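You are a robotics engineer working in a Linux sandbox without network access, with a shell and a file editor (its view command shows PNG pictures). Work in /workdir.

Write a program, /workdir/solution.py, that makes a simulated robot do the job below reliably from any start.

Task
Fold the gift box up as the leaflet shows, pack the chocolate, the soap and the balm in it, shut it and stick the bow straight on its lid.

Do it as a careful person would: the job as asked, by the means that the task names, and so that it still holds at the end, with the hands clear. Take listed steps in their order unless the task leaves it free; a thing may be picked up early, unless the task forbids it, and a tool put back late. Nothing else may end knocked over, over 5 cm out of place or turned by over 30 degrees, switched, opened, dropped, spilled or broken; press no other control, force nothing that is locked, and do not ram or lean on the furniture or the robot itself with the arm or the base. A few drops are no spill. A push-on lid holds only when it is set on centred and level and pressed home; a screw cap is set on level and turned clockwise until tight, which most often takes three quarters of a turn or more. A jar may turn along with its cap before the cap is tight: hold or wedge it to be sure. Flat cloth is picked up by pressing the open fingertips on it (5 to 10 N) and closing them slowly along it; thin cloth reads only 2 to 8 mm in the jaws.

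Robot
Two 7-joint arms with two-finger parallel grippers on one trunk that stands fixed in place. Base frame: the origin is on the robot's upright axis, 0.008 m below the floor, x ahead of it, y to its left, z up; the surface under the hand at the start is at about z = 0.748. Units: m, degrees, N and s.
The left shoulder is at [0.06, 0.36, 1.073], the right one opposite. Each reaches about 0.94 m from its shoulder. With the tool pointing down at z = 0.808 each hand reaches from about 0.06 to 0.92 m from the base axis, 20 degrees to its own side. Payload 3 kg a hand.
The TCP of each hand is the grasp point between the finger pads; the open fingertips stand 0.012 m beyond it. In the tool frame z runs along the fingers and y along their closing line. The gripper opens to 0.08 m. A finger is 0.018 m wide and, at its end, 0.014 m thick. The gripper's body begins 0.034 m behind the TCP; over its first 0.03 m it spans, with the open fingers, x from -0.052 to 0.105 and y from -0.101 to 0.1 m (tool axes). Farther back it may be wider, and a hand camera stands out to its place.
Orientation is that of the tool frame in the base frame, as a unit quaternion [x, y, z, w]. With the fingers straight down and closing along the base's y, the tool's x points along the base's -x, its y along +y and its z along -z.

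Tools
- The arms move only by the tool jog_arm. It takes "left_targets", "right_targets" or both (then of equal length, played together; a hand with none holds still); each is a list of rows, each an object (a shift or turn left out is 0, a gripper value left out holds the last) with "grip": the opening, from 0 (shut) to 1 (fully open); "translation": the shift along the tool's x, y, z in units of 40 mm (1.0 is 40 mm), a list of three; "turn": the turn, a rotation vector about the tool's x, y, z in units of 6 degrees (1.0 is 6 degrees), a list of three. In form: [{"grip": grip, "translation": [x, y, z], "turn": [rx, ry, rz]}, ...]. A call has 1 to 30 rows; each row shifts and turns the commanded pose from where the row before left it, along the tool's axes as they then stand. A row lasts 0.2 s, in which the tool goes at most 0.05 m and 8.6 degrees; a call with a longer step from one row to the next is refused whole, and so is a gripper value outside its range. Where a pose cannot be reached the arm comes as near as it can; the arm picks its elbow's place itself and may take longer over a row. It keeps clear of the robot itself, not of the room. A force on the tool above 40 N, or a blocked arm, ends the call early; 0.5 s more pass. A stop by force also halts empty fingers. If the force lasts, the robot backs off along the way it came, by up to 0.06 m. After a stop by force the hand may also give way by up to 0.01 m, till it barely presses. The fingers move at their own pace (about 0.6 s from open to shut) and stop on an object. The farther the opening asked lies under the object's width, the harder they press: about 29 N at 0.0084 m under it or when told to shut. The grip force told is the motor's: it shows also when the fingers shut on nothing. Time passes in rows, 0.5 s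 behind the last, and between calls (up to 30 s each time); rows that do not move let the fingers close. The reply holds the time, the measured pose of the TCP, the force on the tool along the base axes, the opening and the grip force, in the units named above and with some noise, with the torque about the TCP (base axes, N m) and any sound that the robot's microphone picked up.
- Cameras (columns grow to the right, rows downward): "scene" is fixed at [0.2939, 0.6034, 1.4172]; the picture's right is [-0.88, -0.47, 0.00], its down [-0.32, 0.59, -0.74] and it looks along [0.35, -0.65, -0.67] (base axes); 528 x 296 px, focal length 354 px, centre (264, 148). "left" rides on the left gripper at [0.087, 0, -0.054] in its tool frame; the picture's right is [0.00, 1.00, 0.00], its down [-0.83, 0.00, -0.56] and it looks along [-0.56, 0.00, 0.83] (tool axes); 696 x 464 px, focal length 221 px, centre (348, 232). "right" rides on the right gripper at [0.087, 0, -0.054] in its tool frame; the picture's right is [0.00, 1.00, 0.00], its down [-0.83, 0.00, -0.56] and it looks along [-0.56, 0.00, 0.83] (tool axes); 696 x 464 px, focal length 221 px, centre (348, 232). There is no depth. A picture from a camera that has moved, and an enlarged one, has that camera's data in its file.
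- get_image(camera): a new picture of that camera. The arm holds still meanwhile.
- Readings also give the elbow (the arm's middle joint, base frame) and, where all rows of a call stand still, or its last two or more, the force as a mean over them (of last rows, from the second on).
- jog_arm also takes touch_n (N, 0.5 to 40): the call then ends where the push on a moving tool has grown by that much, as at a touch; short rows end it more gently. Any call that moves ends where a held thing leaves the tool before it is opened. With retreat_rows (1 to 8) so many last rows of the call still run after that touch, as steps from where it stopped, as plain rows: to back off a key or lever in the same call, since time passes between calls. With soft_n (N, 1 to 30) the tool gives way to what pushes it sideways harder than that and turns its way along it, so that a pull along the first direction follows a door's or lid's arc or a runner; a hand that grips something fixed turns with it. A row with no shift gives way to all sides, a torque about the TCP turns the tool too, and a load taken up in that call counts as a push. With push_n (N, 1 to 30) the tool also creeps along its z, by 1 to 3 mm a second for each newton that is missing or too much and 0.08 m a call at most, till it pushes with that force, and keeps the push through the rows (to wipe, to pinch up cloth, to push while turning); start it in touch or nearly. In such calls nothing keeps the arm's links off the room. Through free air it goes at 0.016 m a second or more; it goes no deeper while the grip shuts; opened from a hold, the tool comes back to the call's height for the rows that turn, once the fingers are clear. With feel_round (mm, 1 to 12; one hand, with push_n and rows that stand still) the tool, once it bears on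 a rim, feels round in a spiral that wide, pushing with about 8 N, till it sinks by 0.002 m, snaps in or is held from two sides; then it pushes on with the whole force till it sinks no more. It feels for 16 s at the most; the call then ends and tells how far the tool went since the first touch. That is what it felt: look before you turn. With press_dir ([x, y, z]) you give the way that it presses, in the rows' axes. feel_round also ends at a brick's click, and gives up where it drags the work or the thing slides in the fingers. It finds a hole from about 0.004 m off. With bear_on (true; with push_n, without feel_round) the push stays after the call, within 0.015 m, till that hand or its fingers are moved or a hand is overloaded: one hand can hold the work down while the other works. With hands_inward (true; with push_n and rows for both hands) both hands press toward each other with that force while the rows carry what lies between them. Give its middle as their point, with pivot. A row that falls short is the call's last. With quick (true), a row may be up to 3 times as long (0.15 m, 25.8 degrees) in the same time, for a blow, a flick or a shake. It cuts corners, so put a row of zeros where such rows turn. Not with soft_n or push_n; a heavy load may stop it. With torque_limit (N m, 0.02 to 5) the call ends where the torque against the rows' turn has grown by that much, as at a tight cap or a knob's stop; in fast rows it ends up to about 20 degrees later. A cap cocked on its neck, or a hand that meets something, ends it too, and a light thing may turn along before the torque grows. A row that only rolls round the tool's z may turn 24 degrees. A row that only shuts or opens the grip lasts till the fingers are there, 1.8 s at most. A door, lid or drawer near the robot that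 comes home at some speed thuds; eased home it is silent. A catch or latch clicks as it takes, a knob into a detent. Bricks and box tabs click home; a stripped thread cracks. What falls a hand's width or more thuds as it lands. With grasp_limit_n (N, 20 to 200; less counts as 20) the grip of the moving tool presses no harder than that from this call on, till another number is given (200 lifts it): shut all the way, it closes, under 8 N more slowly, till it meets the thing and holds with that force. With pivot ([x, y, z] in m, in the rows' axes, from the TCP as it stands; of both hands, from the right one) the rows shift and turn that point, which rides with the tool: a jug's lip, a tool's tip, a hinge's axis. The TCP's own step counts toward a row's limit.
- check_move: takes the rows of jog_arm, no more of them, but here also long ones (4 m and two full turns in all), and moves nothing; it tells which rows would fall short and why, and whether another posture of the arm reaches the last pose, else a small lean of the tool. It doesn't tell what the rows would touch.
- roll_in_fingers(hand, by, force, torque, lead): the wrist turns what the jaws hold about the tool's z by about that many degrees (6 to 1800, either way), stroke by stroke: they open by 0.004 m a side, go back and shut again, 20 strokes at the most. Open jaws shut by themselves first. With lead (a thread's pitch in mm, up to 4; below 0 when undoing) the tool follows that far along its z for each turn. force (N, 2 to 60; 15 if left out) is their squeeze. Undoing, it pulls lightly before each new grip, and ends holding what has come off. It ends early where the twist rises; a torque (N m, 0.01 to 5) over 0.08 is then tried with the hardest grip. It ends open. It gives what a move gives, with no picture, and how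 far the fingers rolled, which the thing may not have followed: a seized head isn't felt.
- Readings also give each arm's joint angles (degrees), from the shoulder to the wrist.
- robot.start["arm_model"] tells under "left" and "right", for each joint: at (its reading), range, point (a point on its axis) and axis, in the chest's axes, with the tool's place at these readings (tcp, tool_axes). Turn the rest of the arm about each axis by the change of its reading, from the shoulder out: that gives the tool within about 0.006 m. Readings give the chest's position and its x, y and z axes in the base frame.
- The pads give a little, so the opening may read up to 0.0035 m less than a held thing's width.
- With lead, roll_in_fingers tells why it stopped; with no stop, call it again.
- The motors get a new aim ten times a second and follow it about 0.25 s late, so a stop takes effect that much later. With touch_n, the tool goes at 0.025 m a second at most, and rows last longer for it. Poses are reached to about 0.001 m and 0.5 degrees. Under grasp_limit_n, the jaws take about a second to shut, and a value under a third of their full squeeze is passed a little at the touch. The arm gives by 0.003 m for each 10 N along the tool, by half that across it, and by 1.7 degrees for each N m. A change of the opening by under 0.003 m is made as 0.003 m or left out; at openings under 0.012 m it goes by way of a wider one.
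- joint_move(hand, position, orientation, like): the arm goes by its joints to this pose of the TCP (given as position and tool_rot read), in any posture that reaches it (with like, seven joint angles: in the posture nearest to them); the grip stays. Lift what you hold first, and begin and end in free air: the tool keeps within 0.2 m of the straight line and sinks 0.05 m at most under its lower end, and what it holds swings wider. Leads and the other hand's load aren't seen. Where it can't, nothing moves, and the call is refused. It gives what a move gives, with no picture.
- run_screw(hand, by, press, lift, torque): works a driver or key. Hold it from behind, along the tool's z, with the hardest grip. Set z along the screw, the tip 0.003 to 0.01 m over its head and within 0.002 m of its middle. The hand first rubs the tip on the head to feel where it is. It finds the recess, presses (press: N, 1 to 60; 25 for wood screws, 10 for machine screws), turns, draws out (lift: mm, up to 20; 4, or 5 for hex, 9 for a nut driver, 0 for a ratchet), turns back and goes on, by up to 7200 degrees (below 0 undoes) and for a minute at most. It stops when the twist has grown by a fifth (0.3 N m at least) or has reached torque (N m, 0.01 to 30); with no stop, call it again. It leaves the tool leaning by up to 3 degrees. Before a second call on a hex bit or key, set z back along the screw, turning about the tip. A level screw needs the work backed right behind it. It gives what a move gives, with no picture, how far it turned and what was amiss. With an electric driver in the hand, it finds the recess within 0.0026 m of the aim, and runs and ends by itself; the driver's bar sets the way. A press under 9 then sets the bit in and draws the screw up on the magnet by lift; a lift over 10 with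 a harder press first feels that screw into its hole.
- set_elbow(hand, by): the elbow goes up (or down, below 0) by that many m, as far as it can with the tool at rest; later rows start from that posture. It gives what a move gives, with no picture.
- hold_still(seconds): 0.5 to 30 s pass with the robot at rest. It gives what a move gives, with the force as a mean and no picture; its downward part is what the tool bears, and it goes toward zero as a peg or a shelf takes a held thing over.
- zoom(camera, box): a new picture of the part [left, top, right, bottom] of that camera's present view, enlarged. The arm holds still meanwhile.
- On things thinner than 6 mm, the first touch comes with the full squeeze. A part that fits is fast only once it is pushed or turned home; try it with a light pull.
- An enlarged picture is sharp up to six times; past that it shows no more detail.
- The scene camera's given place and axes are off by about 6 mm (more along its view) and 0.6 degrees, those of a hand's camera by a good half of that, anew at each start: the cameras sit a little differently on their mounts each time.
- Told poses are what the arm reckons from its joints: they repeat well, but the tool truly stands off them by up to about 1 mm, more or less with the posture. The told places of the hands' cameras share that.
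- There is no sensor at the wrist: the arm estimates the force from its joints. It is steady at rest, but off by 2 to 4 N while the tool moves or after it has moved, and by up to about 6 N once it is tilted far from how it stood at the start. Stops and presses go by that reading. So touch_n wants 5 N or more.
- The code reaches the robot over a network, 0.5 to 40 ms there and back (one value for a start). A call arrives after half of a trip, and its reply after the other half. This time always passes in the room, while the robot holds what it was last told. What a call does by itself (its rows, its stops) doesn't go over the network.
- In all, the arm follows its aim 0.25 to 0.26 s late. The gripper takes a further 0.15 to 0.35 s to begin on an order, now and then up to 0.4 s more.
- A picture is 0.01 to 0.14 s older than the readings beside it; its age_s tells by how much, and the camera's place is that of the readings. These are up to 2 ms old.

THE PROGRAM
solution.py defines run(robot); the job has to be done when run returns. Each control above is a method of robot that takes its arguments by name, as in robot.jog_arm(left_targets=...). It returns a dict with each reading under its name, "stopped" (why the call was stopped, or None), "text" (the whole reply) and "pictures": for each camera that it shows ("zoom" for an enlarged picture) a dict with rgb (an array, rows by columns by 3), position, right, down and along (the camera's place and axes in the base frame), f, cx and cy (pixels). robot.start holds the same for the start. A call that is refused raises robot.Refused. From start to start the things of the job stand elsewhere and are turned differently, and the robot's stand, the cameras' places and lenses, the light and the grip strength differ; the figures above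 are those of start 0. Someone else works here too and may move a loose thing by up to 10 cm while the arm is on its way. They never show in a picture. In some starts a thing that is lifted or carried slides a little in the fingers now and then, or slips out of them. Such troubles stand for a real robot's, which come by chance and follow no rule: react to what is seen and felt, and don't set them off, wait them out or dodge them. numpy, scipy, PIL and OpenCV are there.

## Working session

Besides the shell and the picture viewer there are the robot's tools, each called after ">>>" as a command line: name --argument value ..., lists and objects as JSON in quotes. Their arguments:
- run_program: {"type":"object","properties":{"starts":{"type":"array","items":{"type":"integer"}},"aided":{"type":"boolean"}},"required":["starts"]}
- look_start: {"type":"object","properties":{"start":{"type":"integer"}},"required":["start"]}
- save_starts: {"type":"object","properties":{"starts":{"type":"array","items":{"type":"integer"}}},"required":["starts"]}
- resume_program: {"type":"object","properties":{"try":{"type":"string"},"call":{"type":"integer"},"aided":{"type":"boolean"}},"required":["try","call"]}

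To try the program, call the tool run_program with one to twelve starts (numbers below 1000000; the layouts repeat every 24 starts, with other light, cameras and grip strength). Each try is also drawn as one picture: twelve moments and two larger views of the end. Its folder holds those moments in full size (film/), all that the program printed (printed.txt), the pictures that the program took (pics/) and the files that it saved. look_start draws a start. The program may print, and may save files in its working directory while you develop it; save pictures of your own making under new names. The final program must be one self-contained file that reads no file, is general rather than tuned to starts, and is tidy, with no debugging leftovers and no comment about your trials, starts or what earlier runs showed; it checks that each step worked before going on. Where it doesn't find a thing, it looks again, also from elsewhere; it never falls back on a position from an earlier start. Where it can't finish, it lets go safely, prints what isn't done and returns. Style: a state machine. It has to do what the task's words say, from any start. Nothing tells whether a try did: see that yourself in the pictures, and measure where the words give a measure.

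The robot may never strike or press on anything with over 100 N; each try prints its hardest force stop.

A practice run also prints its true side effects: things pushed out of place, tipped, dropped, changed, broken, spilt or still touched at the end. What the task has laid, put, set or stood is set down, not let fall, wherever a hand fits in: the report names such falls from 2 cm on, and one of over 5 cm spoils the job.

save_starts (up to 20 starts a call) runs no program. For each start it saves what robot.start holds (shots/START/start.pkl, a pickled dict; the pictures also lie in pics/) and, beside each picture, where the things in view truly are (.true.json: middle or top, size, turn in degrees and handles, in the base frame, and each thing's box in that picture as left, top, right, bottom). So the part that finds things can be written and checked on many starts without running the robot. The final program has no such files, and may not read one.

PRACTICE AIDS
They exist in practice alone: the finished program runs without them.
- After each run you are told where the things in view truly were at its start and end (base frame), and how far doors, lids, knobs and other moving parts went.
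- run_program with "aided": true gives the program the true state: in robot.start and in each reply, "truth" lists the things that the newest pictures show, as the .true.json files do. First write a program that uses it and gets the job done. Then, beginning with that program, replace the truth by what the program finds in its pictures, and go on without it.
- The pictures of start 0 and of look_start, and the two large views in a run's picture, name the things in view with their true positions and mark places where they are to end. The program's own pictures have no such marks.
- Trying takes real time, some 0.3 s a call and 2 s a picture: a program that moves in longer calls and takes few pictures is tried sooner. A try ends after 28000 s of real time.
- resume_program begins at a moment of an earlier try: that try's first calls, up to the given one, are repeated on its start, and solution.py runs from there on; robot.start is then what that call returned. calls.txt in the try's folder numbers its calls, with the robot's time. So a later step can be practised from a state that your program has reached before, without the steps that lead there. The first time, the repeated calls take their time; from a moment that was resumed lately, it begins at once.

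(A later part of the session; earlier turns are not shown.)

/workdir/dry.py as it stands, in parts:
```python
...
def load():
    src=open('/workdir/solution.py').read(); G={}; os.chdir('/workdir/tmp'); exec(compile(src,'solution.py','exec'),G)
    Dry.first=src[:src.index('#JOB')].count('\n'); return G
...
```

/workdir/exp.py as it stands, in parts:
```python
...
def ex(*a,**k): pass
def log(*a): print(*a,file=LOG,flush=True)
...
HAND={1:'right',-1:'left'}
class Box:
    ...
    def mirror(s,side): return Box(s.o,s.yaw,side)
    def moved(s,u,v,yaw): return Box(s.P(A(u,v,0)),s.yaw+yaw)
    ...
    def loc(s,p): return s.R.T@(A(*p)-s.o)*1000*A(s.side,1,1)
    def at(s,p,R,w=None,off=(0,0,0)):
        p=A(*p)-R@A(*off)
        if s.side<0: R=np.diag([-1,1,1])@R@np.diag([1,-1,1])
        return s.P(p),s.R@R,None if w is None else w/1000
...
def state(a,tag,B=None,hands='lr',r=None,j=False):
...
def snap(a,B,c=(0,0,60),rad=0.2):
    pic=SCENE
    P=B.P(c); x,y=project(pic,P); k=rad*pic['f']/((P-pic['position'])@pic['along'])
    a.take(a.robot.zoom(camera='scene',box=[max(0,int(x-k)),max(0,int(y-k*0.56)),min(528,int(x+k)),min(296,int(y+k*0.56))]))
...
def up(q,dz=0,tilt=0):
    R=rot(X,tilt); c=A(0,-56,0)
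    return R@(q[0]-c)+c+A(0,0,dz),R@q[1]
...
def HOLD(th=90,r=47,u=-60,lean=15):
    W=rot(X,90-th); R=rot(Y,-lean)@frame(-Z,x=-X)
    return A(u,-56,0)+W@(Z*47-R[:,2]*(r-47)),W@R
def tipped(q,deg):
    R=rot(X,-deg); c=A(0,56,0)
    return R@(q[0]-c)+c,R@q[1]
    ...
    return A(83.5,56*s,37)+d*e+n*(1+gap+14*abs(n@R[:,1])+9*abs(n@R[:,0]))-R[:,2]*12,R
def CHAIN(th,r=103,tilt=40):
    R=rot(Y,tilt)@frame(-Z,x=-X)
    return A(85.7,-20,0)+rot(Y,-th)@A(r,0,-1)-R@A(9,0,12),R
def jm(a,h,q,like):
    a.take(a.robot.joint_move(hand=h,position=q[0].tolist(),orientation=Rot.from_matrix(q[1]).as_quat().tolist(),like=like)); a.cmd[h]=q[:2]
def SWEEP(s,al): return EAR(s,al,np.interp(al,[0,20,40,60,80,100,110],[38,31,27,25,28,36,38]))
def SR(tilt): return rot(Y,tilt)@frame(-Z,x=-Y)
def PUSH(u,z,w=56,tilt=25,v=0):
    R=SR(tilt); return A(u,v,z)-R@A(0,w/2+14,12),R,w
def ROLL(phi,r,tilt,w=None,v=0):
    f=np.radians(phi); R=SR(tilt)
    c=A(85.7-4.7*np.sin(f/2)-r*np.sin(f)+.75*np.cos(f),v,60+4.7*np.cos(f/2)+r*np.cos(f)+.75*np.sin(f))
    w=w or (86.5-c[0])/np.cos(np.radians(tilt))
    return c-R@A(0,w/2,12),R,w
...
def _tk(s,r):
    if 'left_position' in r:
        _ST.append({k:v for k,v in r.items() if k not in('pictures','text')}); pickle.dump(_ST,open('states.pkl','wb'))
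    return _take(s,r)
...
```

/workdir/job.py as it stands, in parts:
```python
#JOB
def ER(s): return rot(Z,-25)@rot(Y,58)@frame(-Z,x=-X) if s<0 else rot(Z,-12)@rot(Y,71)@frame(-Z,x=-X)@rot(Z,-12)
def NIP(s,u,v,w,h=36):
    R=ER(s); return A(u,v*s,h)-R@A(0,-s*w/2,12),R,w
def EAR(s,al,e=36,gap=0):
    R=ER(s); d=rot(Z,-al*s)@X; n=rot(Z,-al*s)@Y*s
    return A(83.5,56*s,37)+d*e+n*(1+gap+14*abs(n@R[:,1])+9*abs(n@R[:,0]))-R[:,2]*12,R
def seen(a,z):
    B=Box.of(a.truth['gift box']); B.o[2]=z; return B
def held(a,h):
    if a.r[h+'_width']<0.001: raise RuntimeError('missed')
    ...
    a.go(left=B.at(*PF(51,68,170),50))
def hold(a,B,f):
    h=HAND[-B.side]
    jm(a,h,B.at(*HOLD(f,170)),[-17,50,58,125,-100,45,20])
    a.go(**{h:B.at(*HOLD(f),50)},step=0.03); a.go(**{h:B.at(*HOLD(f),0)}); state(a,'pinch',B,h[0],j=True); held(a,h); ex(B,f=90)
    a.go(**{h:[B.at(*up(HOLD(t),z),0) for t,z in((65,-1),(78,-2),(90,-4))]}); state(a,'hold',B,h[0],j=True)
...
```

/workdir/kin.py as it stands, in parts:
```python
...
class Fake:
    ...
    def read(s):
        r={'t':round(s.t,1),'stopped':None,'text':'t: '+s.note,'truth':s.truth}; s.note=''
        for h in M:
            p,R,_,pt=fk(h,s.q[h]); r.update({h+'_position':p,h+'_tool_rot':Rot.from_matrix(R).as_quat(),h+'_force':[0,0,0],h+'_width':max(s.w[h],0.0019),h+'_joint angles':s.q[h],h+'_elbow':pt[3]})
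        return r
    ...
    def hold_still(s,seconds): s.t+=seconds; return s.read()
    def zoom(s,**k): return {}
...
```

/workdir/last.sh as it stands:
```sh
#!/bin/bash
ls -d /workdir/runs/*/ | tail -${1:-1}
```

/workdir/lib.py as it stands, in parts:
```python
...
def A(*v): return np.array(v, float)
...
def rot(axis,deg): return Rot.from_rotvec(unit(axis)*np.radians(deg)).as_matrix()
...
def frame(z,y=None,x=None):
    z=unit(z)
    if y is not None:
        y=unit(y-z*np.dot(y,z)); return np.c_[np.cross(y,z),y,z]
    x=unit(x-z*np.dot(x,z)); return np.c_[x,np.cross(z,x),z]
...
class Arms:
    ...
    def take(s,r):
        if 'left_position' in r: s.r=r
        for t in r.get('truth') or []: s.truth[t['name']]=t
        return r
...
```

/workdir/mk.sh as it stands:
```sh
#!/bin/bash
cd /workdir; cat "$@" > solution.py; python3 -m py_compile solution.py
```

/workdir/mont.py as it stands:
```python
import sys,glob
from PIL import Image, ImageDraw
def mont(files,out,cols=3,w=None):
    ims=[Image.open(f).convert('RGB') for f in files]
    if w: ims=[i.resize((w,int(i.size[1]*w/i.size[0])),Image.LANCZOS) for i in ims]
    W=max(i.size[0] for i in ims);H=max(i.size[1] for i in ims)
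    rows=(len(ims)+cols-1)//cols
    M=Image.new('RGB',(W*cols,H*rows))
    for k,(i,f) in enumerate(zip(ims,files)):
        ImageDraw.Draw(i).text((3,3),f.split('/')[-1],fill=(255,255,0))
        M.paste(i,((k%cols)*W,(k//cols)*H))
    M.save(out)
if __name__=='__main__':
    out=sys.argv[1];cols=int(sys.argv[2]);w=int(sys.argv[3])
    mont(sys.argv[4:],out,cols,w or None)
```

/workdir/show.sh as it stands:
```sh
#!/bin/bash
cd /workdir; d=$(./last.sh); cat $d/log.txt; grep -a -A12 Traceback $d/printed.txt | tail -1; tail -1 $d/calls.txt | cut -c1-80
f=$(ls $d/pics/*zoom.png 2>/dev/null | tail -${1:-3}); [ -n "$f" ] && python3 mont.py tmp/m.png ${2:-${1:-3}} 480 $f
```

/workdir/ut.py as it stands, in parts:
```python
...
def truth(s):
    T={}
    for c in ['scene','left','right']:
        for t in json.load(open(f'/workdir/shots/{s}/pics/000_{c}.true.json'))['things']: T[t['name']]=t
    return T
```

>>> resume_program --try "034_start19" --call 41 --aided true

```text
start 19: the program ran to its end; ended at 143 s after 20 calls; force stops 0; side effects: gift box front is still touched; picture: runs/037_start19/film.png
truly, at the start (base frame, m): gift box middle [0.6, 0.074, 0.739], turned -84.0 degrees; chocolate middle [0.636, -0.328, 0.754], turned -71.0 degrees; gift box inside top [0.604, 0.075, 0.74], turned -84.0 degrees; soap middle [0.594, -0.251, 0.755], turned -71.0 degrees; balm middle [0.684, -0.221, 0.754], turned -71.0 degrees; bow middle [0.779, -0.266, 0.757], turned -71.0 degrees; gift box front wall middle [0.515, 0.065, 0.739], turned to 0.0 degrees (shut 90.0, open 0.0); gift box left front ear middle [0.505, 0.173, 0.739], turned to -0.0 degrees (shut 90.0, open 0.0); gift box left outer wall middle [0.588, 0.19, 0.739],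 turned to -0.0 degrees (shut 90.0, open 0.0); gift box left wall top middle [0.584, 0.222, 0.739], turned to 0.0 degrees (shut 90.0, open 0.0); gift box back wall middle [0.686, 0.083, 0.739], turned to -0.0 degrees (shut 90.0, open 0.0); gift box right front ear middle [0.528, -0.042, 0.739], turned to -0.0 degrees (shut 90.0, open 0.0); gift box left inner wall middle [0.581, 0.254, 0.739], turned to 0.0 degrees (shut 90.0, open 0.0); gift box left back ear middle [0.673, 0.191, 0.739], turned to 0.0 degrees (shut 90.0, open 0.0); gift box right outer wall middle [0.612, -0.041, 0.739], turned to -0.0 degrees (shut 90.0, open 0.0); gift box right wall top middle [0.616, -0.073, 0.739], turned to 0.0 degrees (shut 90.0, open 0.0)
truly, at the end (base frame, m): gift box middle [0.561, 0.072, 0.739], turned -92.0 degrees; chocolate middle [0.636, -0.328, 0.754], turned -71.0 degrees; gift box inside top [0.565, 0.072, 0.74], turned -92.0 degrees; soap middle [0.594, -0.251, 0.755], turned -71.0 degrees; balm middle [0.684, -0.221, 0.754], turned -71.0 degrees; bow middle [0.779, -0.266, 0.757], turned -71.0 degrees; gift box right outer wall middle [0.559, -0.013, 0.769], turned to 89.6 degrees (shut 90.0, open 0.0); gift box right inner wall middle [0.559, -0.008, 0.771], turned to 103.4 degrees (shut 90.0, open 0.0); gift box right wall top middle [0.559, -0.011, 0.799], turned to 75.7 degrees (shut 90.0, open 0.0); gift box right front ear middle [0.527, -0.01, 0.768], turned to 89.5 degrees (shut 90.0, open 0.0); gift box right back ear middle [0.594, -0.012, 0.77], turned to 89.5 degrees (shut 90.0, open 0.0); gift box left front ear middle [0.508, 0.182, 0.767], turned to -0.0 degrees (shut 90.0, open 0.0); gift box front wall middle [0.505, 0.074, 0.768], turned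 to 88.7 degrees (shut 90.0, open 0.0); gift box left outer wall middle [0.565, 0.188, 0.739], turned to 0.6 degrees (shut 90.0, open 0.0); gift box back wall middle [0.621, 0.071, 0.769], turned to 83.3 degrees (shut 90.0, open 0.0); gift box right lid wing middle [0.627, -0.029, 0.855], turned to 1.5 degrees (shut 90.0, open 0.0)
truly, parts that move: gift box front wall turns from 90 (shut) to 0 (open) degrees: 0 at the start, 0 to 91.8 on the way, 88.7 at the end; gift box left front ear turns from 90 (shut) to 0 (open) degrees: -0 at the start, -0 to -0 on the way, -0 at the end; gift box left outer wall turns from 90 (shut) to 0 (open) degrees: -0 at the start, -0 to 1.2 on the way, 0.6 at the end; gift box left wall top turns from 90 (shut) to 0 (open) degrees: 0 at the start, 0 to 0 on the way, -0 at the end; gift box back wall turns from 90 (shut) to 0 (open) degrees: -0 at the start, -0 to 83.3 on the way, 83.3 at the end; gift box right front ear turns from 90 (shut) to 0 (open) degrees: -0 at the start, -0 to 90.1 on the way, 89.5 at the end; gift box left inner wall turns from 90 (shut) to 0 (open) degrees: 0 at the start, 0 to 0 on the way, 0 at the end; gift box left back ear turns from 90 (shut) to 0 (open) degrees: 0 at the start, -1.2 to 0 on the way, -1.2 at the end
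```

```bash
cd /workdir && ./show.sh 1
```

```text
push 112.0 b=92 f=88 lid=4 rbe=88 rw=6 ro=43 | 0,0,0 y-0 t0 R[120.4,60.5,130.1]F[-1,-1,0]w0.0
back 113.3 b=83 lid=1 rbe=80 rw=2 | 0,0,0 y-0 t0 
105 121.2 b=80 rbe=97 rfe=90 ri=32 ro=90 | 0,0,0 y-0 t0 R[73.0,1.5,61.2]F[4,-2,4]w37.8
120 122.4 rbe=93 ri=52 | 0,0,0 y-0 t0 R[73.4,0.8,53.8]F[1,-2,2]w35.0
135 123.6 ri=71 | 0,0,0 y0 t0 R[74.4,1.6,47.6]F[2,0,2]w28.6
150 125.2 ri=92 | -1,0,0 y0 t0 R[76.2,0.3,39.5]F[2,-2,2]w22.4
165 126.5 rbe=90 ri=104 | -1,0,0 y0 t0 R[79.5,1.3,35.0]F[1,-1,0]w14.6
shut 128.0 ri=114 | -1,0,0 y0 t0 L[-60.3,-57.2,46.5]F[-3,0,16]w1.9 R[83.1,0.3,35.0]F[-3,-2,-1]w6.4
z28 129.2 b=82 | 0,0,0 y-0 t0 R[82.8,1.3,29.2]F[-1,-2,4]w9.1
z25 129.9  | 0,0,0 y-0 t0 R[82.5,1.5,29.0]F[0,-3,11]w9.0
z22 130.6 ri=107 | 0,0,0 y-0 t0 R[82.1,1.7,28.5]F[0,-5,15]w9.0
wait 134.1 ri=104 | 0,-1,0 y-0 t0 R[82.0,1.8,28.1]F[0,-4,14]w9.0
wait 137.6  | 0,-1,0 y-0 t0 R[82.0,1.8,28.1]F[0,-4,14]w9.0
wait 141.1  | 0,-1,0 y-0 t0 R[82.0,1.8,28.1]F[0,-4,14]w9.0
shut 142.2  | 0,-1,0 y-0 t0 R[83.1,1.9,28.2]F[3,-5,16]w6.2
off 143.5  | 0,-1,0 y-0 t0 R[83.5,0.8,29.4]F[1,0,0]w40.3
61 143.5 s zoom
```

View /workdir/tmp/m.png

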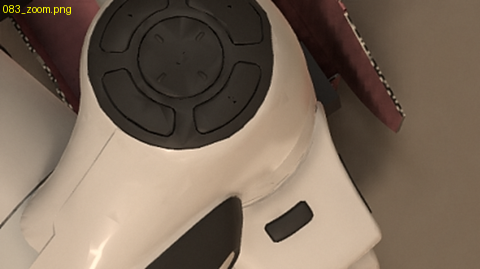

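```bash
cd /workdir && ls runs/037_start19; cat runs/037_start19/printed.txt | head; tail -12 runs/037_start19/calls.txt; python3 -c "
import pickle
L=pickle.load(open('runs/037_start19/states.pkl','rb'))
print({k for r in L for k in r})
for r in L[-9:]: print(r['t'],r.get('sound'),r.get('sounds'),[ (t['name'][9:],t['now']) for t in r['truth'] if 'now' in t and ('right' in t['name'] and 'wall' in t['name'])])
print([t for t in L[-1]['truth'] if 'right inner' in t['name']])"
```

```text
calls.txt
film
film.png
log.txt
pics
printed.txt
solution.py
states.pkl
50 125.2 s jog_arm
51 126.5 s jog_arm
52 128.0 s jog_arm
53 129.2 s jog_arm
54 129.9 s jog_arm
55 130.6 s jog_arm
56 134.1 s hold_still
57 137.6 s hold_still
58 141.1 s hold_still
59 142.2 s jog_arm
60 143.5 s jog_arm
61 143.5 s zoom
{'right_joint angles', 'right_position', 'left_position', 'chest axes', 'right_elbow', 'left_force', 'right_torque', 'right_tool_rot', 'left_joint angles', 'right_grasp_force', 'truth', 'right_force', 'chest position', 'right_mean force', 't', 'stopped', 'right_width', 'left_torque', 'arm_model', "right joints allow a turn about the tool's z of", 'left_tool_rot', 'left_grasp_force', 'left_mean force', 'left_elbow', 'left_width'}
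128.0 None None [('right inner wall', 114.2), ('right outer wall', 90.0)]
129.2 None None [('right outer wall', 90.0), ('right inner wall', 114.6)]
129.9 None None [('right outer wall', 90.2), ('right inner wall', 112.8)]
130.6 None None [('right outer wall', 90.2), ('right inner wall', 107.4)]
134.1 None None [('right outer wall', 89.9), ('right inner wall', 103.5)]
137.6 None None [('right outer wall', 89.9), ('right inner wall', 103.5)]
141.1 None None [('right outer wall', 89.9), ('right inner wall', 103.5)]
142.2 None None [('right outer wall', 89.8), ('right inner wall', 104.2)]
143.5 None None [('right outer wall', 89.6), ('right inner wall', 103.4)]
[{'name': 'gift box right inner wall', 'centre': [0.559, -0.008, 0.771], 'handles': [[0.559, -0.008, 0.749]], 'moves': 'turns', 'axis': [-1.0, 0.03, 0.0], 'pivot': [0.559, -0.009, 0.8], 'now': 103.4, 'shut_open': [90.0, 0.0]}]
```

```bash
cd /workdir && sed -i "s/if k not in('pictures','text')/if k!='pictures'/" exp.py; cat > t1.py <<'E'
def run(robot):
    a=Arms(robot); B=Box(A(0.562,0.072,0.739),-91.5); h='right'
    go=lambda L,**k:a.go(**{h:[B.at(*q[:2],q[2] if len(q)>2 else 0) for q in L]},**k)
    for z in(22,19,16,13,11):
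        go([(A(83.4,0,z),SR(0),20)]); a.take(robot.hold_still(seconds=1)); state(a,f'z{z}',B,'r')
        if a.r['right_force'][2]>31: break
    go([(A(83.4,0,32),SR(0),40)]); state(a,'off',B,'r')
    go([(A(83.4,0,100),SR(0),40),(A(150,-30,130),SR(25),80)]); state(a,'off',B,'r')
    a.take(robot.hold_still(seconds=3)); state(a,'off',B,'')
    a.take(robot.zoom(camera='right',box=[230,150,470,310]))
E
./mk.sh lib.py exp.py job.py t1.py
```

```text
(no output)
```

>>> resume_program --try "037_start19" --call 60 --aided true

```text
start 19: the program ran to its end; ended at 161 s after 14 calls; force stops 0; side effects: gift box front is still touched; picture: runs/038_start19/film.png
truly, at the start (base frame, m): gift box middle [0.6, 0.074, 0.739], turned -84.0 degrees; chocolate middle [0.636, -0.328, 0.754], turned -71.0 degrees; gift box inside top [0.604, 0.075, 0.74], turned -84.0 degrees; soap middle [0.594, -0.251, 0.755], turned -71.0 degrees; balm middle [0.684, -0.221, 0.754], turned -71.0 degrees; bow middle [0.779, -0.266, 0.757], turned -71.0 degrees; gift box front wall middle [0.515, 0.065, 0.739], turned to 0.0 degrees (shut 90.0, open 0.0); gift box left front ear middle [0.505, 0.173, 0.739], turned to -0.0 degrees (shut 90.0, open 0.0); gift box left outer wall middle [0.588, 0.19, 0.739], turned to -0.0 degrees (shut 90.0, open 0.0); gift box left wall top middle [0.584, 0.222, 0.739], turned to 0.0 degrees (shut 90.0, open 0.0); gift box back wall middle [0.686, 0.083, 0.739], turned to -0.0 degrees (shut 90.0, open 0.0); gift box right front ear middle [0.528, -0.042, 0.739], turned to -0.0 degrees (shut 90.0, open 0.0); gift box left inner wall middle [0.581, 0.254, 0.739], turned to 0.0 degrees (shut 90.0, open 0.0); gift box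 left back ear middle [0.673, 0.191, 0.739], turned to 0.0 degrees (shut 90.0, open 0.0); gift box right outer wall middle [0.612, -0.041, 0.739], turned to -0.0 degrees (shut 90.0, open 0.0); gift box right wall top middle [0.616, -0.073, 0.739], turned to 0.0 degrees (shut 90.0, open 0.0)
truly, at the end (base frame, m): gift box middle [0.561, 0.072, 0.739], turned -92.0 degrees; chocolate middle [0.636, -0.328, 0.754], turned -71.0 degrees; gift box inside top [0.565, 0.072, 0.74], turned -92.0 degrees; soap middle [0.594, -0.251, 0.755], turned -71.0 degrees; balm middle [0.684, -0.221, 0.754], turned -71.0 degrees; bow middle [0.779, -0.266, 0.757], turned -71.0 degrees; gift box left front ear middle [0.508, 0.182, 0.767], turned to -0.0 degrees (shut 90.0, open 0.0); gift box front wall middle [0.505, 0.074, 0.768], turned to 88.9 degrees (shut 90.0, open 0.0); gift box left outer wall middle [0.565, 0.188, 0.739], turned to 0.6 degrees (shut 90.0, open 0.0); gift box right wall top middle [0.559, -0.012, 0.799], turned to 88.9 degrees (shut 90.0, open 0.0); gift box right lid wing middle [0.619, -0.03, 0.855], turned to 1.4 degrees (shut 90.0, open 0.0); gift box left wall top middle [0.565, 0.22, 0.739], turned to -0.0 degrees (shut 90.0, open 0.0); gift box right front ear middle [0.527, -0.011, 0.768], turned to 89.5 degrees (shut 90.0, open 0.0); gift box right outer wall middle [0.559, -0.014, 0.769], turned to 89.5 degrees (shut 90.0, open 0.0); gift box right inner wall middle [0.559, -0.009, 0.769], turned to 90.4 degrees (shut 90.0, open 0.0); gift box left back ear middle [0.622, 0.178, 0.767], turned to -1.2 degrees (shut 90.0, open 0.0)
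truly, parts that move: gift box front wall turns from 90 (shut) to 0 (open) degrees: 0 at the start, 0 to 88.9 on the way, 88.9 at the end; gift box left front ear turns from 90 (shut) to 0 (open) degrees: -0 at the start, -0 to -0 on the way, -0 at the end; gift box left outer wall turns from 90 (shut) to 0 (open) degrees: -0 at the start, -0 to 1.2 on the way, 0.6 at the end; gift box left wall top turns from 90 (shut) to 0 (open) degrees: 0 at the start, 0 to 0 on the way, -0 at the end; gift box back wall turns from 90 (shut) to 0 (open) degrees: -0 at the start, -0 to 87 on the way, 87 at the end; gift box right front ear turns from 90 (shut) to 0 (open) degrees: -0 at the start, -0 to 90.2 on the way, 89.5 at the end; gift box left inner wall turns from 90 (shut) to 0 (open) degrees: 0 at the start, 0 to 0 on the way, 0 at the end; gift box left back ear turns from 90 (shut) to 0 (open) degrees: 0 at the start, -1.2 to 0 on the way, -1.2 at the end
```

```bash
cd /workdir && ./show.sh 1
```

```text
z22 146.2 b=84 f=89 rbe=90 rfe=90 ri=91 ro=90 rt=88 | 0,-1,0 y-0 t0 R[82.8,1.4,27.3]F[1,-2,11]w20.3 heard: click, click
z19 148.4 b=87 | 0,-1,0 y-0 t0 R[81.8,1.5,27.1]F[2,-2,16]w20.3
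z16 150.6  | 0,-1,0 y0 t0 R[81.7,1.5,27.1]F[3,-6,22]w20.3
z13 152.8  | 0,-1,0 y0 t0 R[81.6,1.6,27.1]F[5,-8,29]w20.3
z11 155.0 rt=90 | 0,0,0 y0 t0 R[81.5,1.8,27.0]F[6,-10,34]w20.3
off 156.2  | 0,-1,0 y0 t0 R[83.5,0.0,31.9]F[2,-1,-1]w40.3
off 157.9  | 0,-1,0 y-0 t0 R[148.8,-30.6,130.5]F[-1,0,0]w80.0
off 161.4  | 0,-1,0 y-0 t0 
74 161.4 s zoom
```

```bash
cd /workdir
python3 - <<'E'
s=open('job.py').read(); s=s[:s.index('def hold(')]
s+='''LIKE={'hold':[-17,50,58,125,-100,45,20],'ears':[4,30,23,137,133,39,4]}
def mover(a,B,h): return lambda L,**k:a.go(**{h:[B.at(*q[:2],q[2] if len(q)>2 else 0) for q in L]},**k)
def wait(a,s): a.take(a.robot.hold_still(seconds=s))
def hold(a,B,f):
    h=HAND[-B.side]; go=mover(a,B,h)
    jm(a,h,B.at(*HOLD(f,140)),LIKE['hold'])
    go([(*HOLD(f),50)],step=0.03); go([HOLD(f)]); state(a,'pinch',B,h[0],j=True); held(a,h); ex(B,f=90)
    go([up(HOLD(t),z) for t,z in zip(np.linspace(f,90,4),(0,-1,-2,-3))])
def side(a,B):
    h=HAND[B.side]; o=HAND[-B.side]; go=mover(a,B,h); m=h[0]
    E=lambda touch='',**k:ex(B,touch='f b '+' '.join(m+t for t in touch.split()),**{n if n=='b' else m+n:v for n,v in k.items()})
    jm(a,h,B.at(*up(EAR(-1,0,110,10),150)),LIKE['ears']); E('fe')
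    go([up(EAR(-1,0,80,10),40),EAR(-1,0,70,10),EAR(-1,0,36,8)]); E('fe',fe=138)
    go([SWEEP(-1,al) for al in(20,40,60,80,100,115)]+[EAR(-1,al,30) for al in(128,139)]); wait(a,5); state(a,'fe',B,m,j=True); E('fe',fe=80)
    go([EAR(-1,al,30) for al in(120,100,85,75)]+[EAR(-1,90,36,75),EAR(1,0,80,20),EAR(1,0,42,14)]); E('be',b=92,be=25)
    go([EAR(1,al,e) for al,e in((0,42),(20,40),(40,36))]); E('be',be=100)
    go([EAR(1,al,e) for al,e in((60,34),(80,32),(100,32))]); E('be',be=138,b=87)
    go([EAR(1,al,e) for al,e in((115,30),(128,28),(139,27))]); wait(a,5); state(a,'be',B,m,j=True); E('be',be=80)
    go([EAR(1,al,30) for al in(120,100,85,75)]+[EAR(1,90,36,75)]); state(a,'off',B,''); ex(B,off=1)
    R=CHAIN(0)[1]; H=lambda t,z=-3:B.at(*up(HOLD(t),z),0); T=lambda u,z:B.at((u,-30,z),R,0,(9,0,12))
    a.go(**{o:[H(90,0)]+[B.at(*tipped(HOLD(90),18),0)]*2,h:[T(225,60),T(222,18),T(204,18)]}); state(a,'under',B,m)
    a.go(**{o:H(90),h:B.at(*CHAIN(20),0)},turn=4); state(a,'scoop',B,''); ex(B,off=0); E('i t o',o=45)
    go([CHAIN(t) for t in range(30,91,10)]); wait(a,2); state(a,'up',B,'')
    go([CHAIN(65),CHAIN(40),CHAIN(30,150)]); state(a,'rel',B,''); E('w i t o')
    if B.side>0:
        R=rot(Y,75)@frame(-Z,x=-X)
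        go([(A(215,40,130),R),(A(165,125,130),R),(A(120,125,130),R)]); go([(A(120,60,130),R)],step=0.02)
        go([(A(120,100,130),R)],step=0.01); go([(A(165,100,135),R)]); state(a,'back',B,'')
    go([(A(230,0,130),SR(25),56)]); E('fe be i t o',o=90,t=45,i=45)
    go([PUSH(205,60),PUSH(170,60)]+[PUSH(*p) for p in((145,82),(115,96),(85,98),(60,92),(45,80))])
    go([ROLL(*k) for k in((90,32,25,56),(90,32,25,48),(90,32,25),(105,32,20))]); state(a,'105',B,m)
    for k in((120,33,15),(135,34,11),(150,36,8),(165,38,4)): go([ROLL(*k)])
    go([(A(83.4,0,36),SR(0),0)]); state(a,'shut',B)
    go([(A(83.4,0,25),SR(0),9)]); state(a,'seat',B,m)
    for z in(22,19,16,13):
        go([(A(83.4,0,z),SR(0),14)]); state(a,f'z{z}',B,m,j=z==22)
        if 'click' in a.r['text']: break
    go([(A(83.4,0,32),SR(0),40),(A(83.4,0,100),SR(0),40),(A(200,-30,150),SR(15),40)]); state(a,'done',B,''); E(o=90,t=90,i=90,fe=90,be=90)
    go=mover(a,B,o); go([HOLD(90)]); go([(*HOLD(90),40)]); go([(*HOLD(90,140),40),(A(-200,-56,160),HOLD()[1],40)])
'''
s=s.replace("rot(Z,-12)@rot(Y,71)@frame(-Z,x=-X)@rot(Z,-12)","rot(Z,-5)@rot(Y,68)@frame(-Z,x=-X)@rot(Z,-6)")
open('job.py','w').write(s)
s=open('exp.py').read(); s=s.replace("def CHAIN(th,r=103,tilt=40):\n    R=rot(Y,tilt)@frame(-Z,x=-X)\n    return A(85.7,-20,0)","def CHAIN(th,r=103,tilt=40):\n    R=rot(Z,-20)@rot(Y,tilt)@frame(-Z,x=-X)\n    return A(85.7,-30,0)"); open('exp.py','w').write(s)
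E
cat > t1.py <<'E'
def run(robot):
    a=Arms(robot); B=Box(A(0.561,0.072,0.739),-91.7); ex(B,f=90,b=87,rfe=90,rbe=90,ro=90,rt=90,ri=90,touch='f')
    go=mover(a,B,'left'); go([HOLD(90)]); go([(*HOLD(90),40)]); go([(*HOLD(90,140),40),(A(-200,-56,160),HOLD()[1],40)])
    B=seen(a,0.739).mirror(-1); hold(a,B,89); side(a,B); state(a,'end',B,'')
E
./mk.sh lib.py exp.py job.py t1.py; python3 dry.py 038 161.4
```

```text
  pinch [-83, 49, 84, 143, -51, 45, -51] [-29, 69, 65, 119, -82, 44, -5]
  fe [-2, 30, 15, 134, 114, 43, 14] [-29, 70, 65, 119, -81, 44, -6]
L43  l.block/table:10@9
L43  l.block/table:10@0
L43  l.block/table:10@0
L43  l.block/table:10@0 l.body/lw:4@2
  be [-6, 42, 12, 117, 84, 60, 18] [-29, 70, 65, 119, -81, 44, -6]
L43  l.block/table:10@0
L43  l.body/lo:0@0 l.body/lt:-3@0 l.body/li:-3@0
L43  l.body/lo:-3@0 l.body/lt:-6@0 l.body/li:-6@0
  z22 [35, 33, -11, 126, 16, 22, 8] [-29, 69, 64, 119, -80, 43, -6]
L43  l.body/lfe:3@0 l.body/lbe:3@0 l.body/lo:-6@0 l.body/lt:-9@0 l.body/li:-9@0 l.block/lt:4@0 l.block/li:4@0
L43  l.body/lfe:2@0 l.body/lbe:0@0 l.body/lo:-9@0 l.body/lt:-12@0 l.body/li:-12@0 l.block/lo:4@0 l.block/lt:1@0 l.block/li:1@0
L43  l.f-/base:1@0 l.body/lfe:-1@0 l.body/lbe:-1@0 l.body/lo:-12@0 l.body/lt:-15@0 l.body/li:-15@0 l.block/lbe:3@0 l.block/lo:1@0 l.block/lt:-2@0 l.block/li:-2@0
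L43  l.body/lt:4@0 l.body/li:4@0
t 62
```

>>> resume_program --try "038_start19" --call 73 --aided true

```text
start 19: the program crashed; ended at 225 s after 31 calls; force stops 1, the hardest at 80 N; side effects: gift box front is still touched; picture: runs/039_start19/film.png
truly, at the start (base frame, m): gift box middle [0.6, 0.074, 0.739], turned -84.0 degrees; chocolate middle [0.636, -0.328, 0.754], turned -71.0 degrees; gift box inside top [0.604, 0.075, 0.74], turned -84.0 degrees; soap middle [0.594, -0.251, 0.755], turned -71.0 degrees; balm middle [0.684, -0.221, 0.754], turned -71.0 degrees; bow middle [0.779, -0.266, 0.757], turned -71.0 degrees; gift box front wall middle [0.515, 0.065, 0.739], turned to 0.0 degrees (shut 90.0, open 0.0); gift box left front ear middle [0.505, 0.173, 0.739], turned to -0.0 degrees (shut 90.0, open 0.0); gift box left outer wall middle [0.588, 0.19, 0.739], turned to -0.0 degrees (shut 90.0, open 0.0); gift box left wall top middle [0.584, 0.222, 0.739], turned to 0.0 degrees (shut 90.0, open 0.0); gift box back wall middle [0.686, 0.083, 0.739], turned to -0.0 degrees (shut 90.0, open 0.0); gift box right front ear middle [0.528, -0.042, 0.739], turned to -0.0 degrees (shut 90.0, open 0.0); gift box left inner wall middle [0.581, 0.254, 0.739], turned to 0.0 degrees (shut 90.0, open 0.0); gift box left back ear middle [0.673, 0.191, 0.739], turned to 0.0 degrees (shut 90.0, open 0.0); gift box right outer wall middle [0.612, -0.041, 0.739], turned to -0.0 degrees (shut 90.0, open 0.0); gift box right wall top middle [0.616, -0.073, 0.739], turned to 0.0 degrees (shut 90.0, open 0.0)
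truly, at the end (base frame, m): gift box middle [0.561, 0.073, 0.739], turned -92.0 degrees; chocolate middle [0.636, -0.328, 0.754], turned -71.0 degrees; gift box inside top [0.565, 0.073, 0.74], turned -92.0 degrees; soap middle [0.594, -0.251, 0.755], turned -71.0 degrees; balm middle [0.684, -0.221, 0.754], turned -71.0 degrees; bow middle [0.779, -0.266, 0.757], turned -71.0 degrees; gift box left outer wall middle [0.564, 0.159, 0.769], turned to 89.6 degrees (shut 90.0, open 0.0); gift box left inner wall middle [0.564, 0.154, 0.769], turned to 84.7 degrees (shut 90.0, open 0.0); gift box left front ear middle [0.532, 0.158, 0.768], turned to 89.5 degrees (shut 90.0, open 0.0); gift box left back ear middle [0.596, 0.155, 0.768], turned to 89.5 degrees (shut 90.0, open 0.0); gift box left wall top middle [0.564, 0.157, 0.799], turned to 94.6 degrees (shut 90.0, open 0.0); gift box front wall middle [0.505, 0.075, 0.768], turned to 89.1 degrees (shut 90.0, open 0.0); gift box right inner wall middle [0.558, -0.008, 0.769], turned to 90.4 degrees (shut 90.0, open 0.0); gift box right wall top middle [0.558, -0.011, 0.799], turned to 88.9 degrees (shut 90.0, open 0.0); gift box right outer wall middle [0.558, -0.013, 0.769], turned to 89.5 degrees (shut 90.0, open 0.0); gift box right back ear middle [0.59, -0.012, 0.768], turned to 89.5 degrees (shut 90.0, open 0.0)
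truly, parts that move: gift box front wall turns from 90 (shut) to 0 (open) degrees: 0 at the start, 0 to 90.2 on the way, 89.1 at the end; gift box left front ear turns from 90 (shut) to 0 (open) degrees: -0 at the start, -0 to 137.2 on the way, 89.5 at the end; gift box left outer wall turns from 90 (shut) to 0 (open) degrees: -0 at the start, -0 to 90.4 on the way, 89.6 at the end; gift box left wall top turns from 90 (shut) to 0 (open) degrees: 0 at the start, 0 to 103 on the way, 94.6 at the end; gift box back wall turns from 90 (shut) to 0 (open) degrees: -0 at the start, -0 to 89 on the way, 86.8 at the end; gift box right front ear turns from 90 (shut) to 0 (open) degrees: -0 at the start, -0 to 90.2 on the way, 89.5 at the end; gift box left inner wall turns from 90 (shut) to 0 (open) degrees: 0 at the start, 0 to 107.5 on the way, 84.7 at the end; gift box left back ear turns from 90 (shut) to 0 (open) degrees: 0 at the start, -1.2 to 129.9 on the way, 89.5 at the end
Traceback (most recent call last):
  File "solution.py", line 239, in run
    B=seen(a,0.739).mirror(-1); hold(a,B,89); side(a,B); state(a,'end',B,'')
                                              ~~~~^^^^^
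  File "solution.py", line 230, in side
    go([(A(83.4,0,25),SR(0),9)]); state(a,'seat',B,m)
    ~~^^^^^^^^^^^^^^^^^^^^^^^^^^
  File "solution.py", line 198, in <lambda>
    def mover(a,B,h): return lambda L,**k:a.go(**{h:[B.at(*q[:2],q[2] if len(q)>2 else 0) for q in L]},**k)
                                          ~~~~^^^^^^^^^^^^^^^^^^^^^^^^^^^^^^^^^^^^^^^^^^^^^^^^^^^^^^^^^^^^^
  File "solution.py", line 64, in go
    return s.play(paths,**kw)
           ~~~~~~^^^^^^^^^^^^
  File "solution.py", line 48, in play
    if 'touch_n' not in kw: raise RuntimeError(r['stopped'] or r['text'][r['text'].find('out of reach')-12:][:300])
                            ^^^^^^^^^^^^^^^^^^^^^^^^^^^^^^^^^^^^^^^^^^^^^^^^^^^^^^^^^^^^^^^^^^^^^^^^^^^^^^^^^^^^^^^
RuntimeError: stopped in row 1 (left hand): the force on the tool passed its limit at 80 N (the readings are from after the stop); the commanded pose is now the measured one
```

```bash
cd /workdir && ./show.sh 1
```

```text
pinch 172.0 b=87 f=89 rbe=90 rfe=90 ri=90 ro=90 rt=89 | 0,0,0 y0 t0 R[-59.7,-56.7,46.7]F[1,-1,0]w1.8J[-22,57,56,120,-69,32,-9]
fe 186.6 lfe=136 | 0,0,0 y0 t0 L[80.4,-28.9,43.6]F[-1,1,-2]w0.0J[-9,31,22,134,113,41,12]
be 198.2 b=89 lbe=129 lfe=79 | -1,1,0 y0 t0 L[82.6,27.3,41.7]F[-1,0,0]w0.0J[-12,43,18,118,81,57,19]
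off 200.1 lbe=75 | -1,1,0 y0 t0 
under 202.4  | 0,3,17 y0 t18 L[218.1,-35.7,21.3]F[0,0,2]w0.0
scoop 203.9 li=11 lo=15 lt=12 | -1,3,0 y-1 t0 
up 208.3 b=87 lfe=89 li=6 lo=85 | -1,2,0 y0 t0 
rel 210.0 li=1 lo=42 lt=6 | -1,2,0 y0 t0 
105 217.5 lbe=89 li=9 lo=89 lt=94 | 0,1,0 y0 t0 L[73.7,0.2,59.2]F[0,-3,2]w38.2
shut 223.5 li=108 lt=73 | 1,2,0 y0 t0 L[84.3,0.0,35.9]F[0,-4,6]w6.4 R[-58.5,-55.2,46.4]F[-2,1,6]w1.9
    def mover(a,B,h): return lambda L,**k:a.go(**{h:[B.at(*q[:2],q[2] if len(q)>2 else 0) for q in L]},**k)
104 224.7 s jog_arm
```

```bash
cd /workdir
python3 - <<'E'
import pickle
L=pickle.load(open('runs/039_start19/states.pkl','rb'))
print(L[-1]['text'][-330:])
T={t['name']:t for r in L for t in r['truth']}
for n in('chocolate','soap','balm','bow'): print(T[n])
E
cat > t1.py <<'E'
HINGE=A(0,59.1,59.9)
def DIR(a): return rot(X,a)@Y
def TUCK(a,t,u=45,r=46): return HINGE+X*u+DIR(a)*110+DIR(a+t)*r,frame(-DIR(a+t),x=X)
def WING(a,g,e=41,l=70):
    d=rot(DIR(a),-g)@X; return HINGE+X*77.5+DIR(a)*l+d*e,frame(-d,x=DIR(a))
def NIPW(a,u,n,w,l=80):
    R=frame(-X,x=DIR(a)); return HINGE+X*(u+12)+DIR(a)*l+DIR(a+90)*(n-w/2),R,w
def tuck(a,B):
    go=mover(a,B,'left'); ex(B,touch='f tuck')
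    go([(A(200,-30,260),SR(0),70)]); jm(a,'left',B.at(*TUCK(87,0,r=110)),LIKE['hold'])
    go([(*TUCK(87,0),70)],step=0.03); go([TUCK(87,0)]); state(a,'pinch',B,'l',j=True); held(a,'left'); ex(B,lid=-50,tuck=108)
    go([TUCK(87-52*k,108*k) for k in np.linspace(0,1,9)[1:]]); wait(a,4); state(a,'fold',B,'l',j=True); ex(B,lid=-30,tuck=61)
    go([TUCK(87-52*k,108*k) for k in(0.85,0.7,0.56)]); go([(*TUCK(58,60),60)]); go([(*TUCK(58,60,r=100),60),(*TUCK(58,60,250,100),60)]); state(a,'off',B,'')
def let_go(a,B):
    go=mover(a,B,HAND[-B.side]); go([HOLD(90)]); go([(*HOLD(90),40)]); go([(*HOLD(90,140),40),(A(-200,-56,160),HOLD()[1],40)])
ITEM={'chocolate':(42,16,-30.5,4,29),'balm':(46,17,28,28,29),'soap':(54,18,24,-11,31)}
def pack(a,B,n):
    w,h,u,v,z=ITEM[n]; t=a.truth[n]; I=Box(A(*t['centre']),t['yaw']); go=mover(a,I,'right'); dv=10*(n=='soap')
    go([(A(0,dv,110),SR(0),w+20)]); go([(A(0,dv,16-h/2),SR(0),w+20)],step=0.03)
    go([(A(0,dv,16-h/2),SR(0),0)],grasp_limit_n=20); state(a,n,B,'r',j=True); log(a.r['right_grasp_force'])
    a.go(right=[I.at((0,dv,95),SR(0),0),B.at((u,v,100),SR(0),0),B.at((u,v,z+8),SR(0),0)],step=0.03); go=mover(a,B,'right')
    go([(A(u,v,z),SR(0))],step=0.003); state(a,'down',B,'r'); w=a.r['right_width']*1000+5
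    go([(A(u,v,z),SR(0),w)]); go([(A(u,v,110),SR(0),w)]); log(B.loc(a.truth[n]['centre']),a.truth[n]['yaw'])
def wings(a,B,la):
    both=lambda L,**k:a.go(**{h:[B.mirror(s).at(*q[:2],q[2] if len(q)>2 else 0) for q in L] for s,h in HAND.items()},**k); ex(B,touch='lw rw lid')
    both([(A(260,0,220),SR(0),60)],grasp_limit_n=200)
    for s,h in HAND.items(): jm(a,h,B.mirror(s).at(*up(WING(la,0,140),60)),[0,50,15,100,78,55,35])
    both([(*WING(la,0,90),60),(*WING(la,0),60)],step=0.03); both([WING(la,0)]); state(a,'pinch',B,j=True); ex(B,lw=62,rw=62)
    both([WING(la,g) for g in(12,25,37,50,62)]); wait(a,4); state(a,'fold',B,j=True); ex(B,lw=35,rw=35)
    both([WING(la,g) for g in(48,35)]); both([(*WING(la,35),30)]); both([(*WING(la,35,80),30),NIPW(la,140,2,20)]); state(a,'off',B,''); ex(B,lw=115,rw=115)
    both([NIPW(la,*k) for k in((115,4,20),(104,16,30),(92,23,38),(79,24,38),(69,22,36))],step=0.02); state(a,'in',B)
    both([NIPW(la,68.5,21,24)]); state(a,'nip',B)
    for k in(0.33,0.66,1):
        ex(B,off=1); both([NIPW(la+(146-la)*f,68.5,21,24,80-6*f) for f in k-A(0.22,0.11,0)]); state(a,'roll',B,j=k==1)
    ex(B,off=0,lid=59); wait(a,4); both([NIPW(146,68.5,21,36,74)]); both([NIPW(146,130,21,36,74)],step=0.02); state(a,'off',B,'')
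def run(robot):
    a=Arms(robot); B=Box(A(0.561,0.073,0.739),-91.7,-1); ex(B,f=90,b=87,touch='f',**{m+n:90 for m in'lr' for n in('fe','be','o','t','i')})
    go=mover(a,B,'left'); go([(A(83.4,0,38),SR(0),40)]); go([(A(83.4,0,100),SR(0),40)])
    tuck(a,B); B=B.moved(0,35,0).mirror(-1); ex(B,off=1); mover(a,B,'right')([up(HOLD(90),1)],step=0.02); ex(B,off=0); let_go(a,B)
    if not hasattr(robot,'note_'): B=seen(a,0.739)
    B=B.mirror(1); log(B.o,B.yaw); jm(a,'right',B.at((300,0,200),SR(0)),[20,20,0,110,0,50,20])
    for n in ITEM: pack(a,B,n)
    wings(a,B,57); snap(a,B)
E
./mk.sh lib.py exp.py job.py t1.py; python3 dry.py 039 224.7
```

```text
-120.0]
chest position: [0.0002, -0.0001, 1.0729]
chest axes: [[1.0, 0.0, 0.0], [0.0, 1.0, 0.0], [0.0, 0.0, 1.0]]
heard: click, click
stops so far: 1, the hardest at 80 N
stopped in row 1 (left hand): the force on the tool passed its limit at 80 N (the readings are from after the stop); the commanded pose is now the measured one
{'name': 'chocolate', 'centre': [0.636, -0.328, 0.754], 'size': [0.042, 0.085, 0.016], 'yaw': -71.0, 'tilt': 0, 'foot_top_z': [0.746, 0.762]}
{'name': 'soap', 'centre': [0.594, -0.251, 0.755], 'size': [0.054, 0.049, 0.018], 'yaw': -71.0, 'tilt': 0, 'foot_top_z': [0.746, 0.764]}
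{'name': 'balm', 'centre': [0.684, -0.221, 0.754], 'size': [0.046, 0.046, 0.017], 'yaw': -71.0, 'tilt': 0, 'foot_top_z': [0.746, 0.763]}
{'name': 'bow', 'centre': [0.779, -0.266, 0.757], 'size': [0.047, 0.047, 0.022], 'yaw': -71.0, 'tilt': 0, 'foot_top_z': [0.746, 0.768]}
  pinch [-40, 61, 82, 103, -60, 78, -34] [-21, 56, 55, 120, -68, 31, -10]
  fold [-39, 55, 67, 120, -134, 51, 18] [-21, 56, 55, 120, -68, 31, -10]
L43  l.f+/lid:-1@0 l.f-/lid:0@0 l.body/tuck:-5@0
  chocolate [-80, 52, 88, 131, -86, 46, -34] [5, 36, -2, 119, 3, 25, -18]Traceback (most recent call last):
  File "/workdir/dry.py", line 73, in <module>
    G['run'](R); print('t',round(R.t))
    ~~~~~~~~^^^
  File "solution.py", line 277, in run
    for n in ITEM: pack(a,B,n)
                   ~~~~^^^^^^^
  File "solution.py", line 255, in pack
    go([(A(0,dv,16-h/2),SR(0),0)],grasp_limit_n=20); state(a,n,B,'r',j=True); log(a.r['right_grasp_force'])
                                                                                  ~~~^^^^^^^^^^^^^^^^^^^^^
KeyError: 'right_grasp_force'
```

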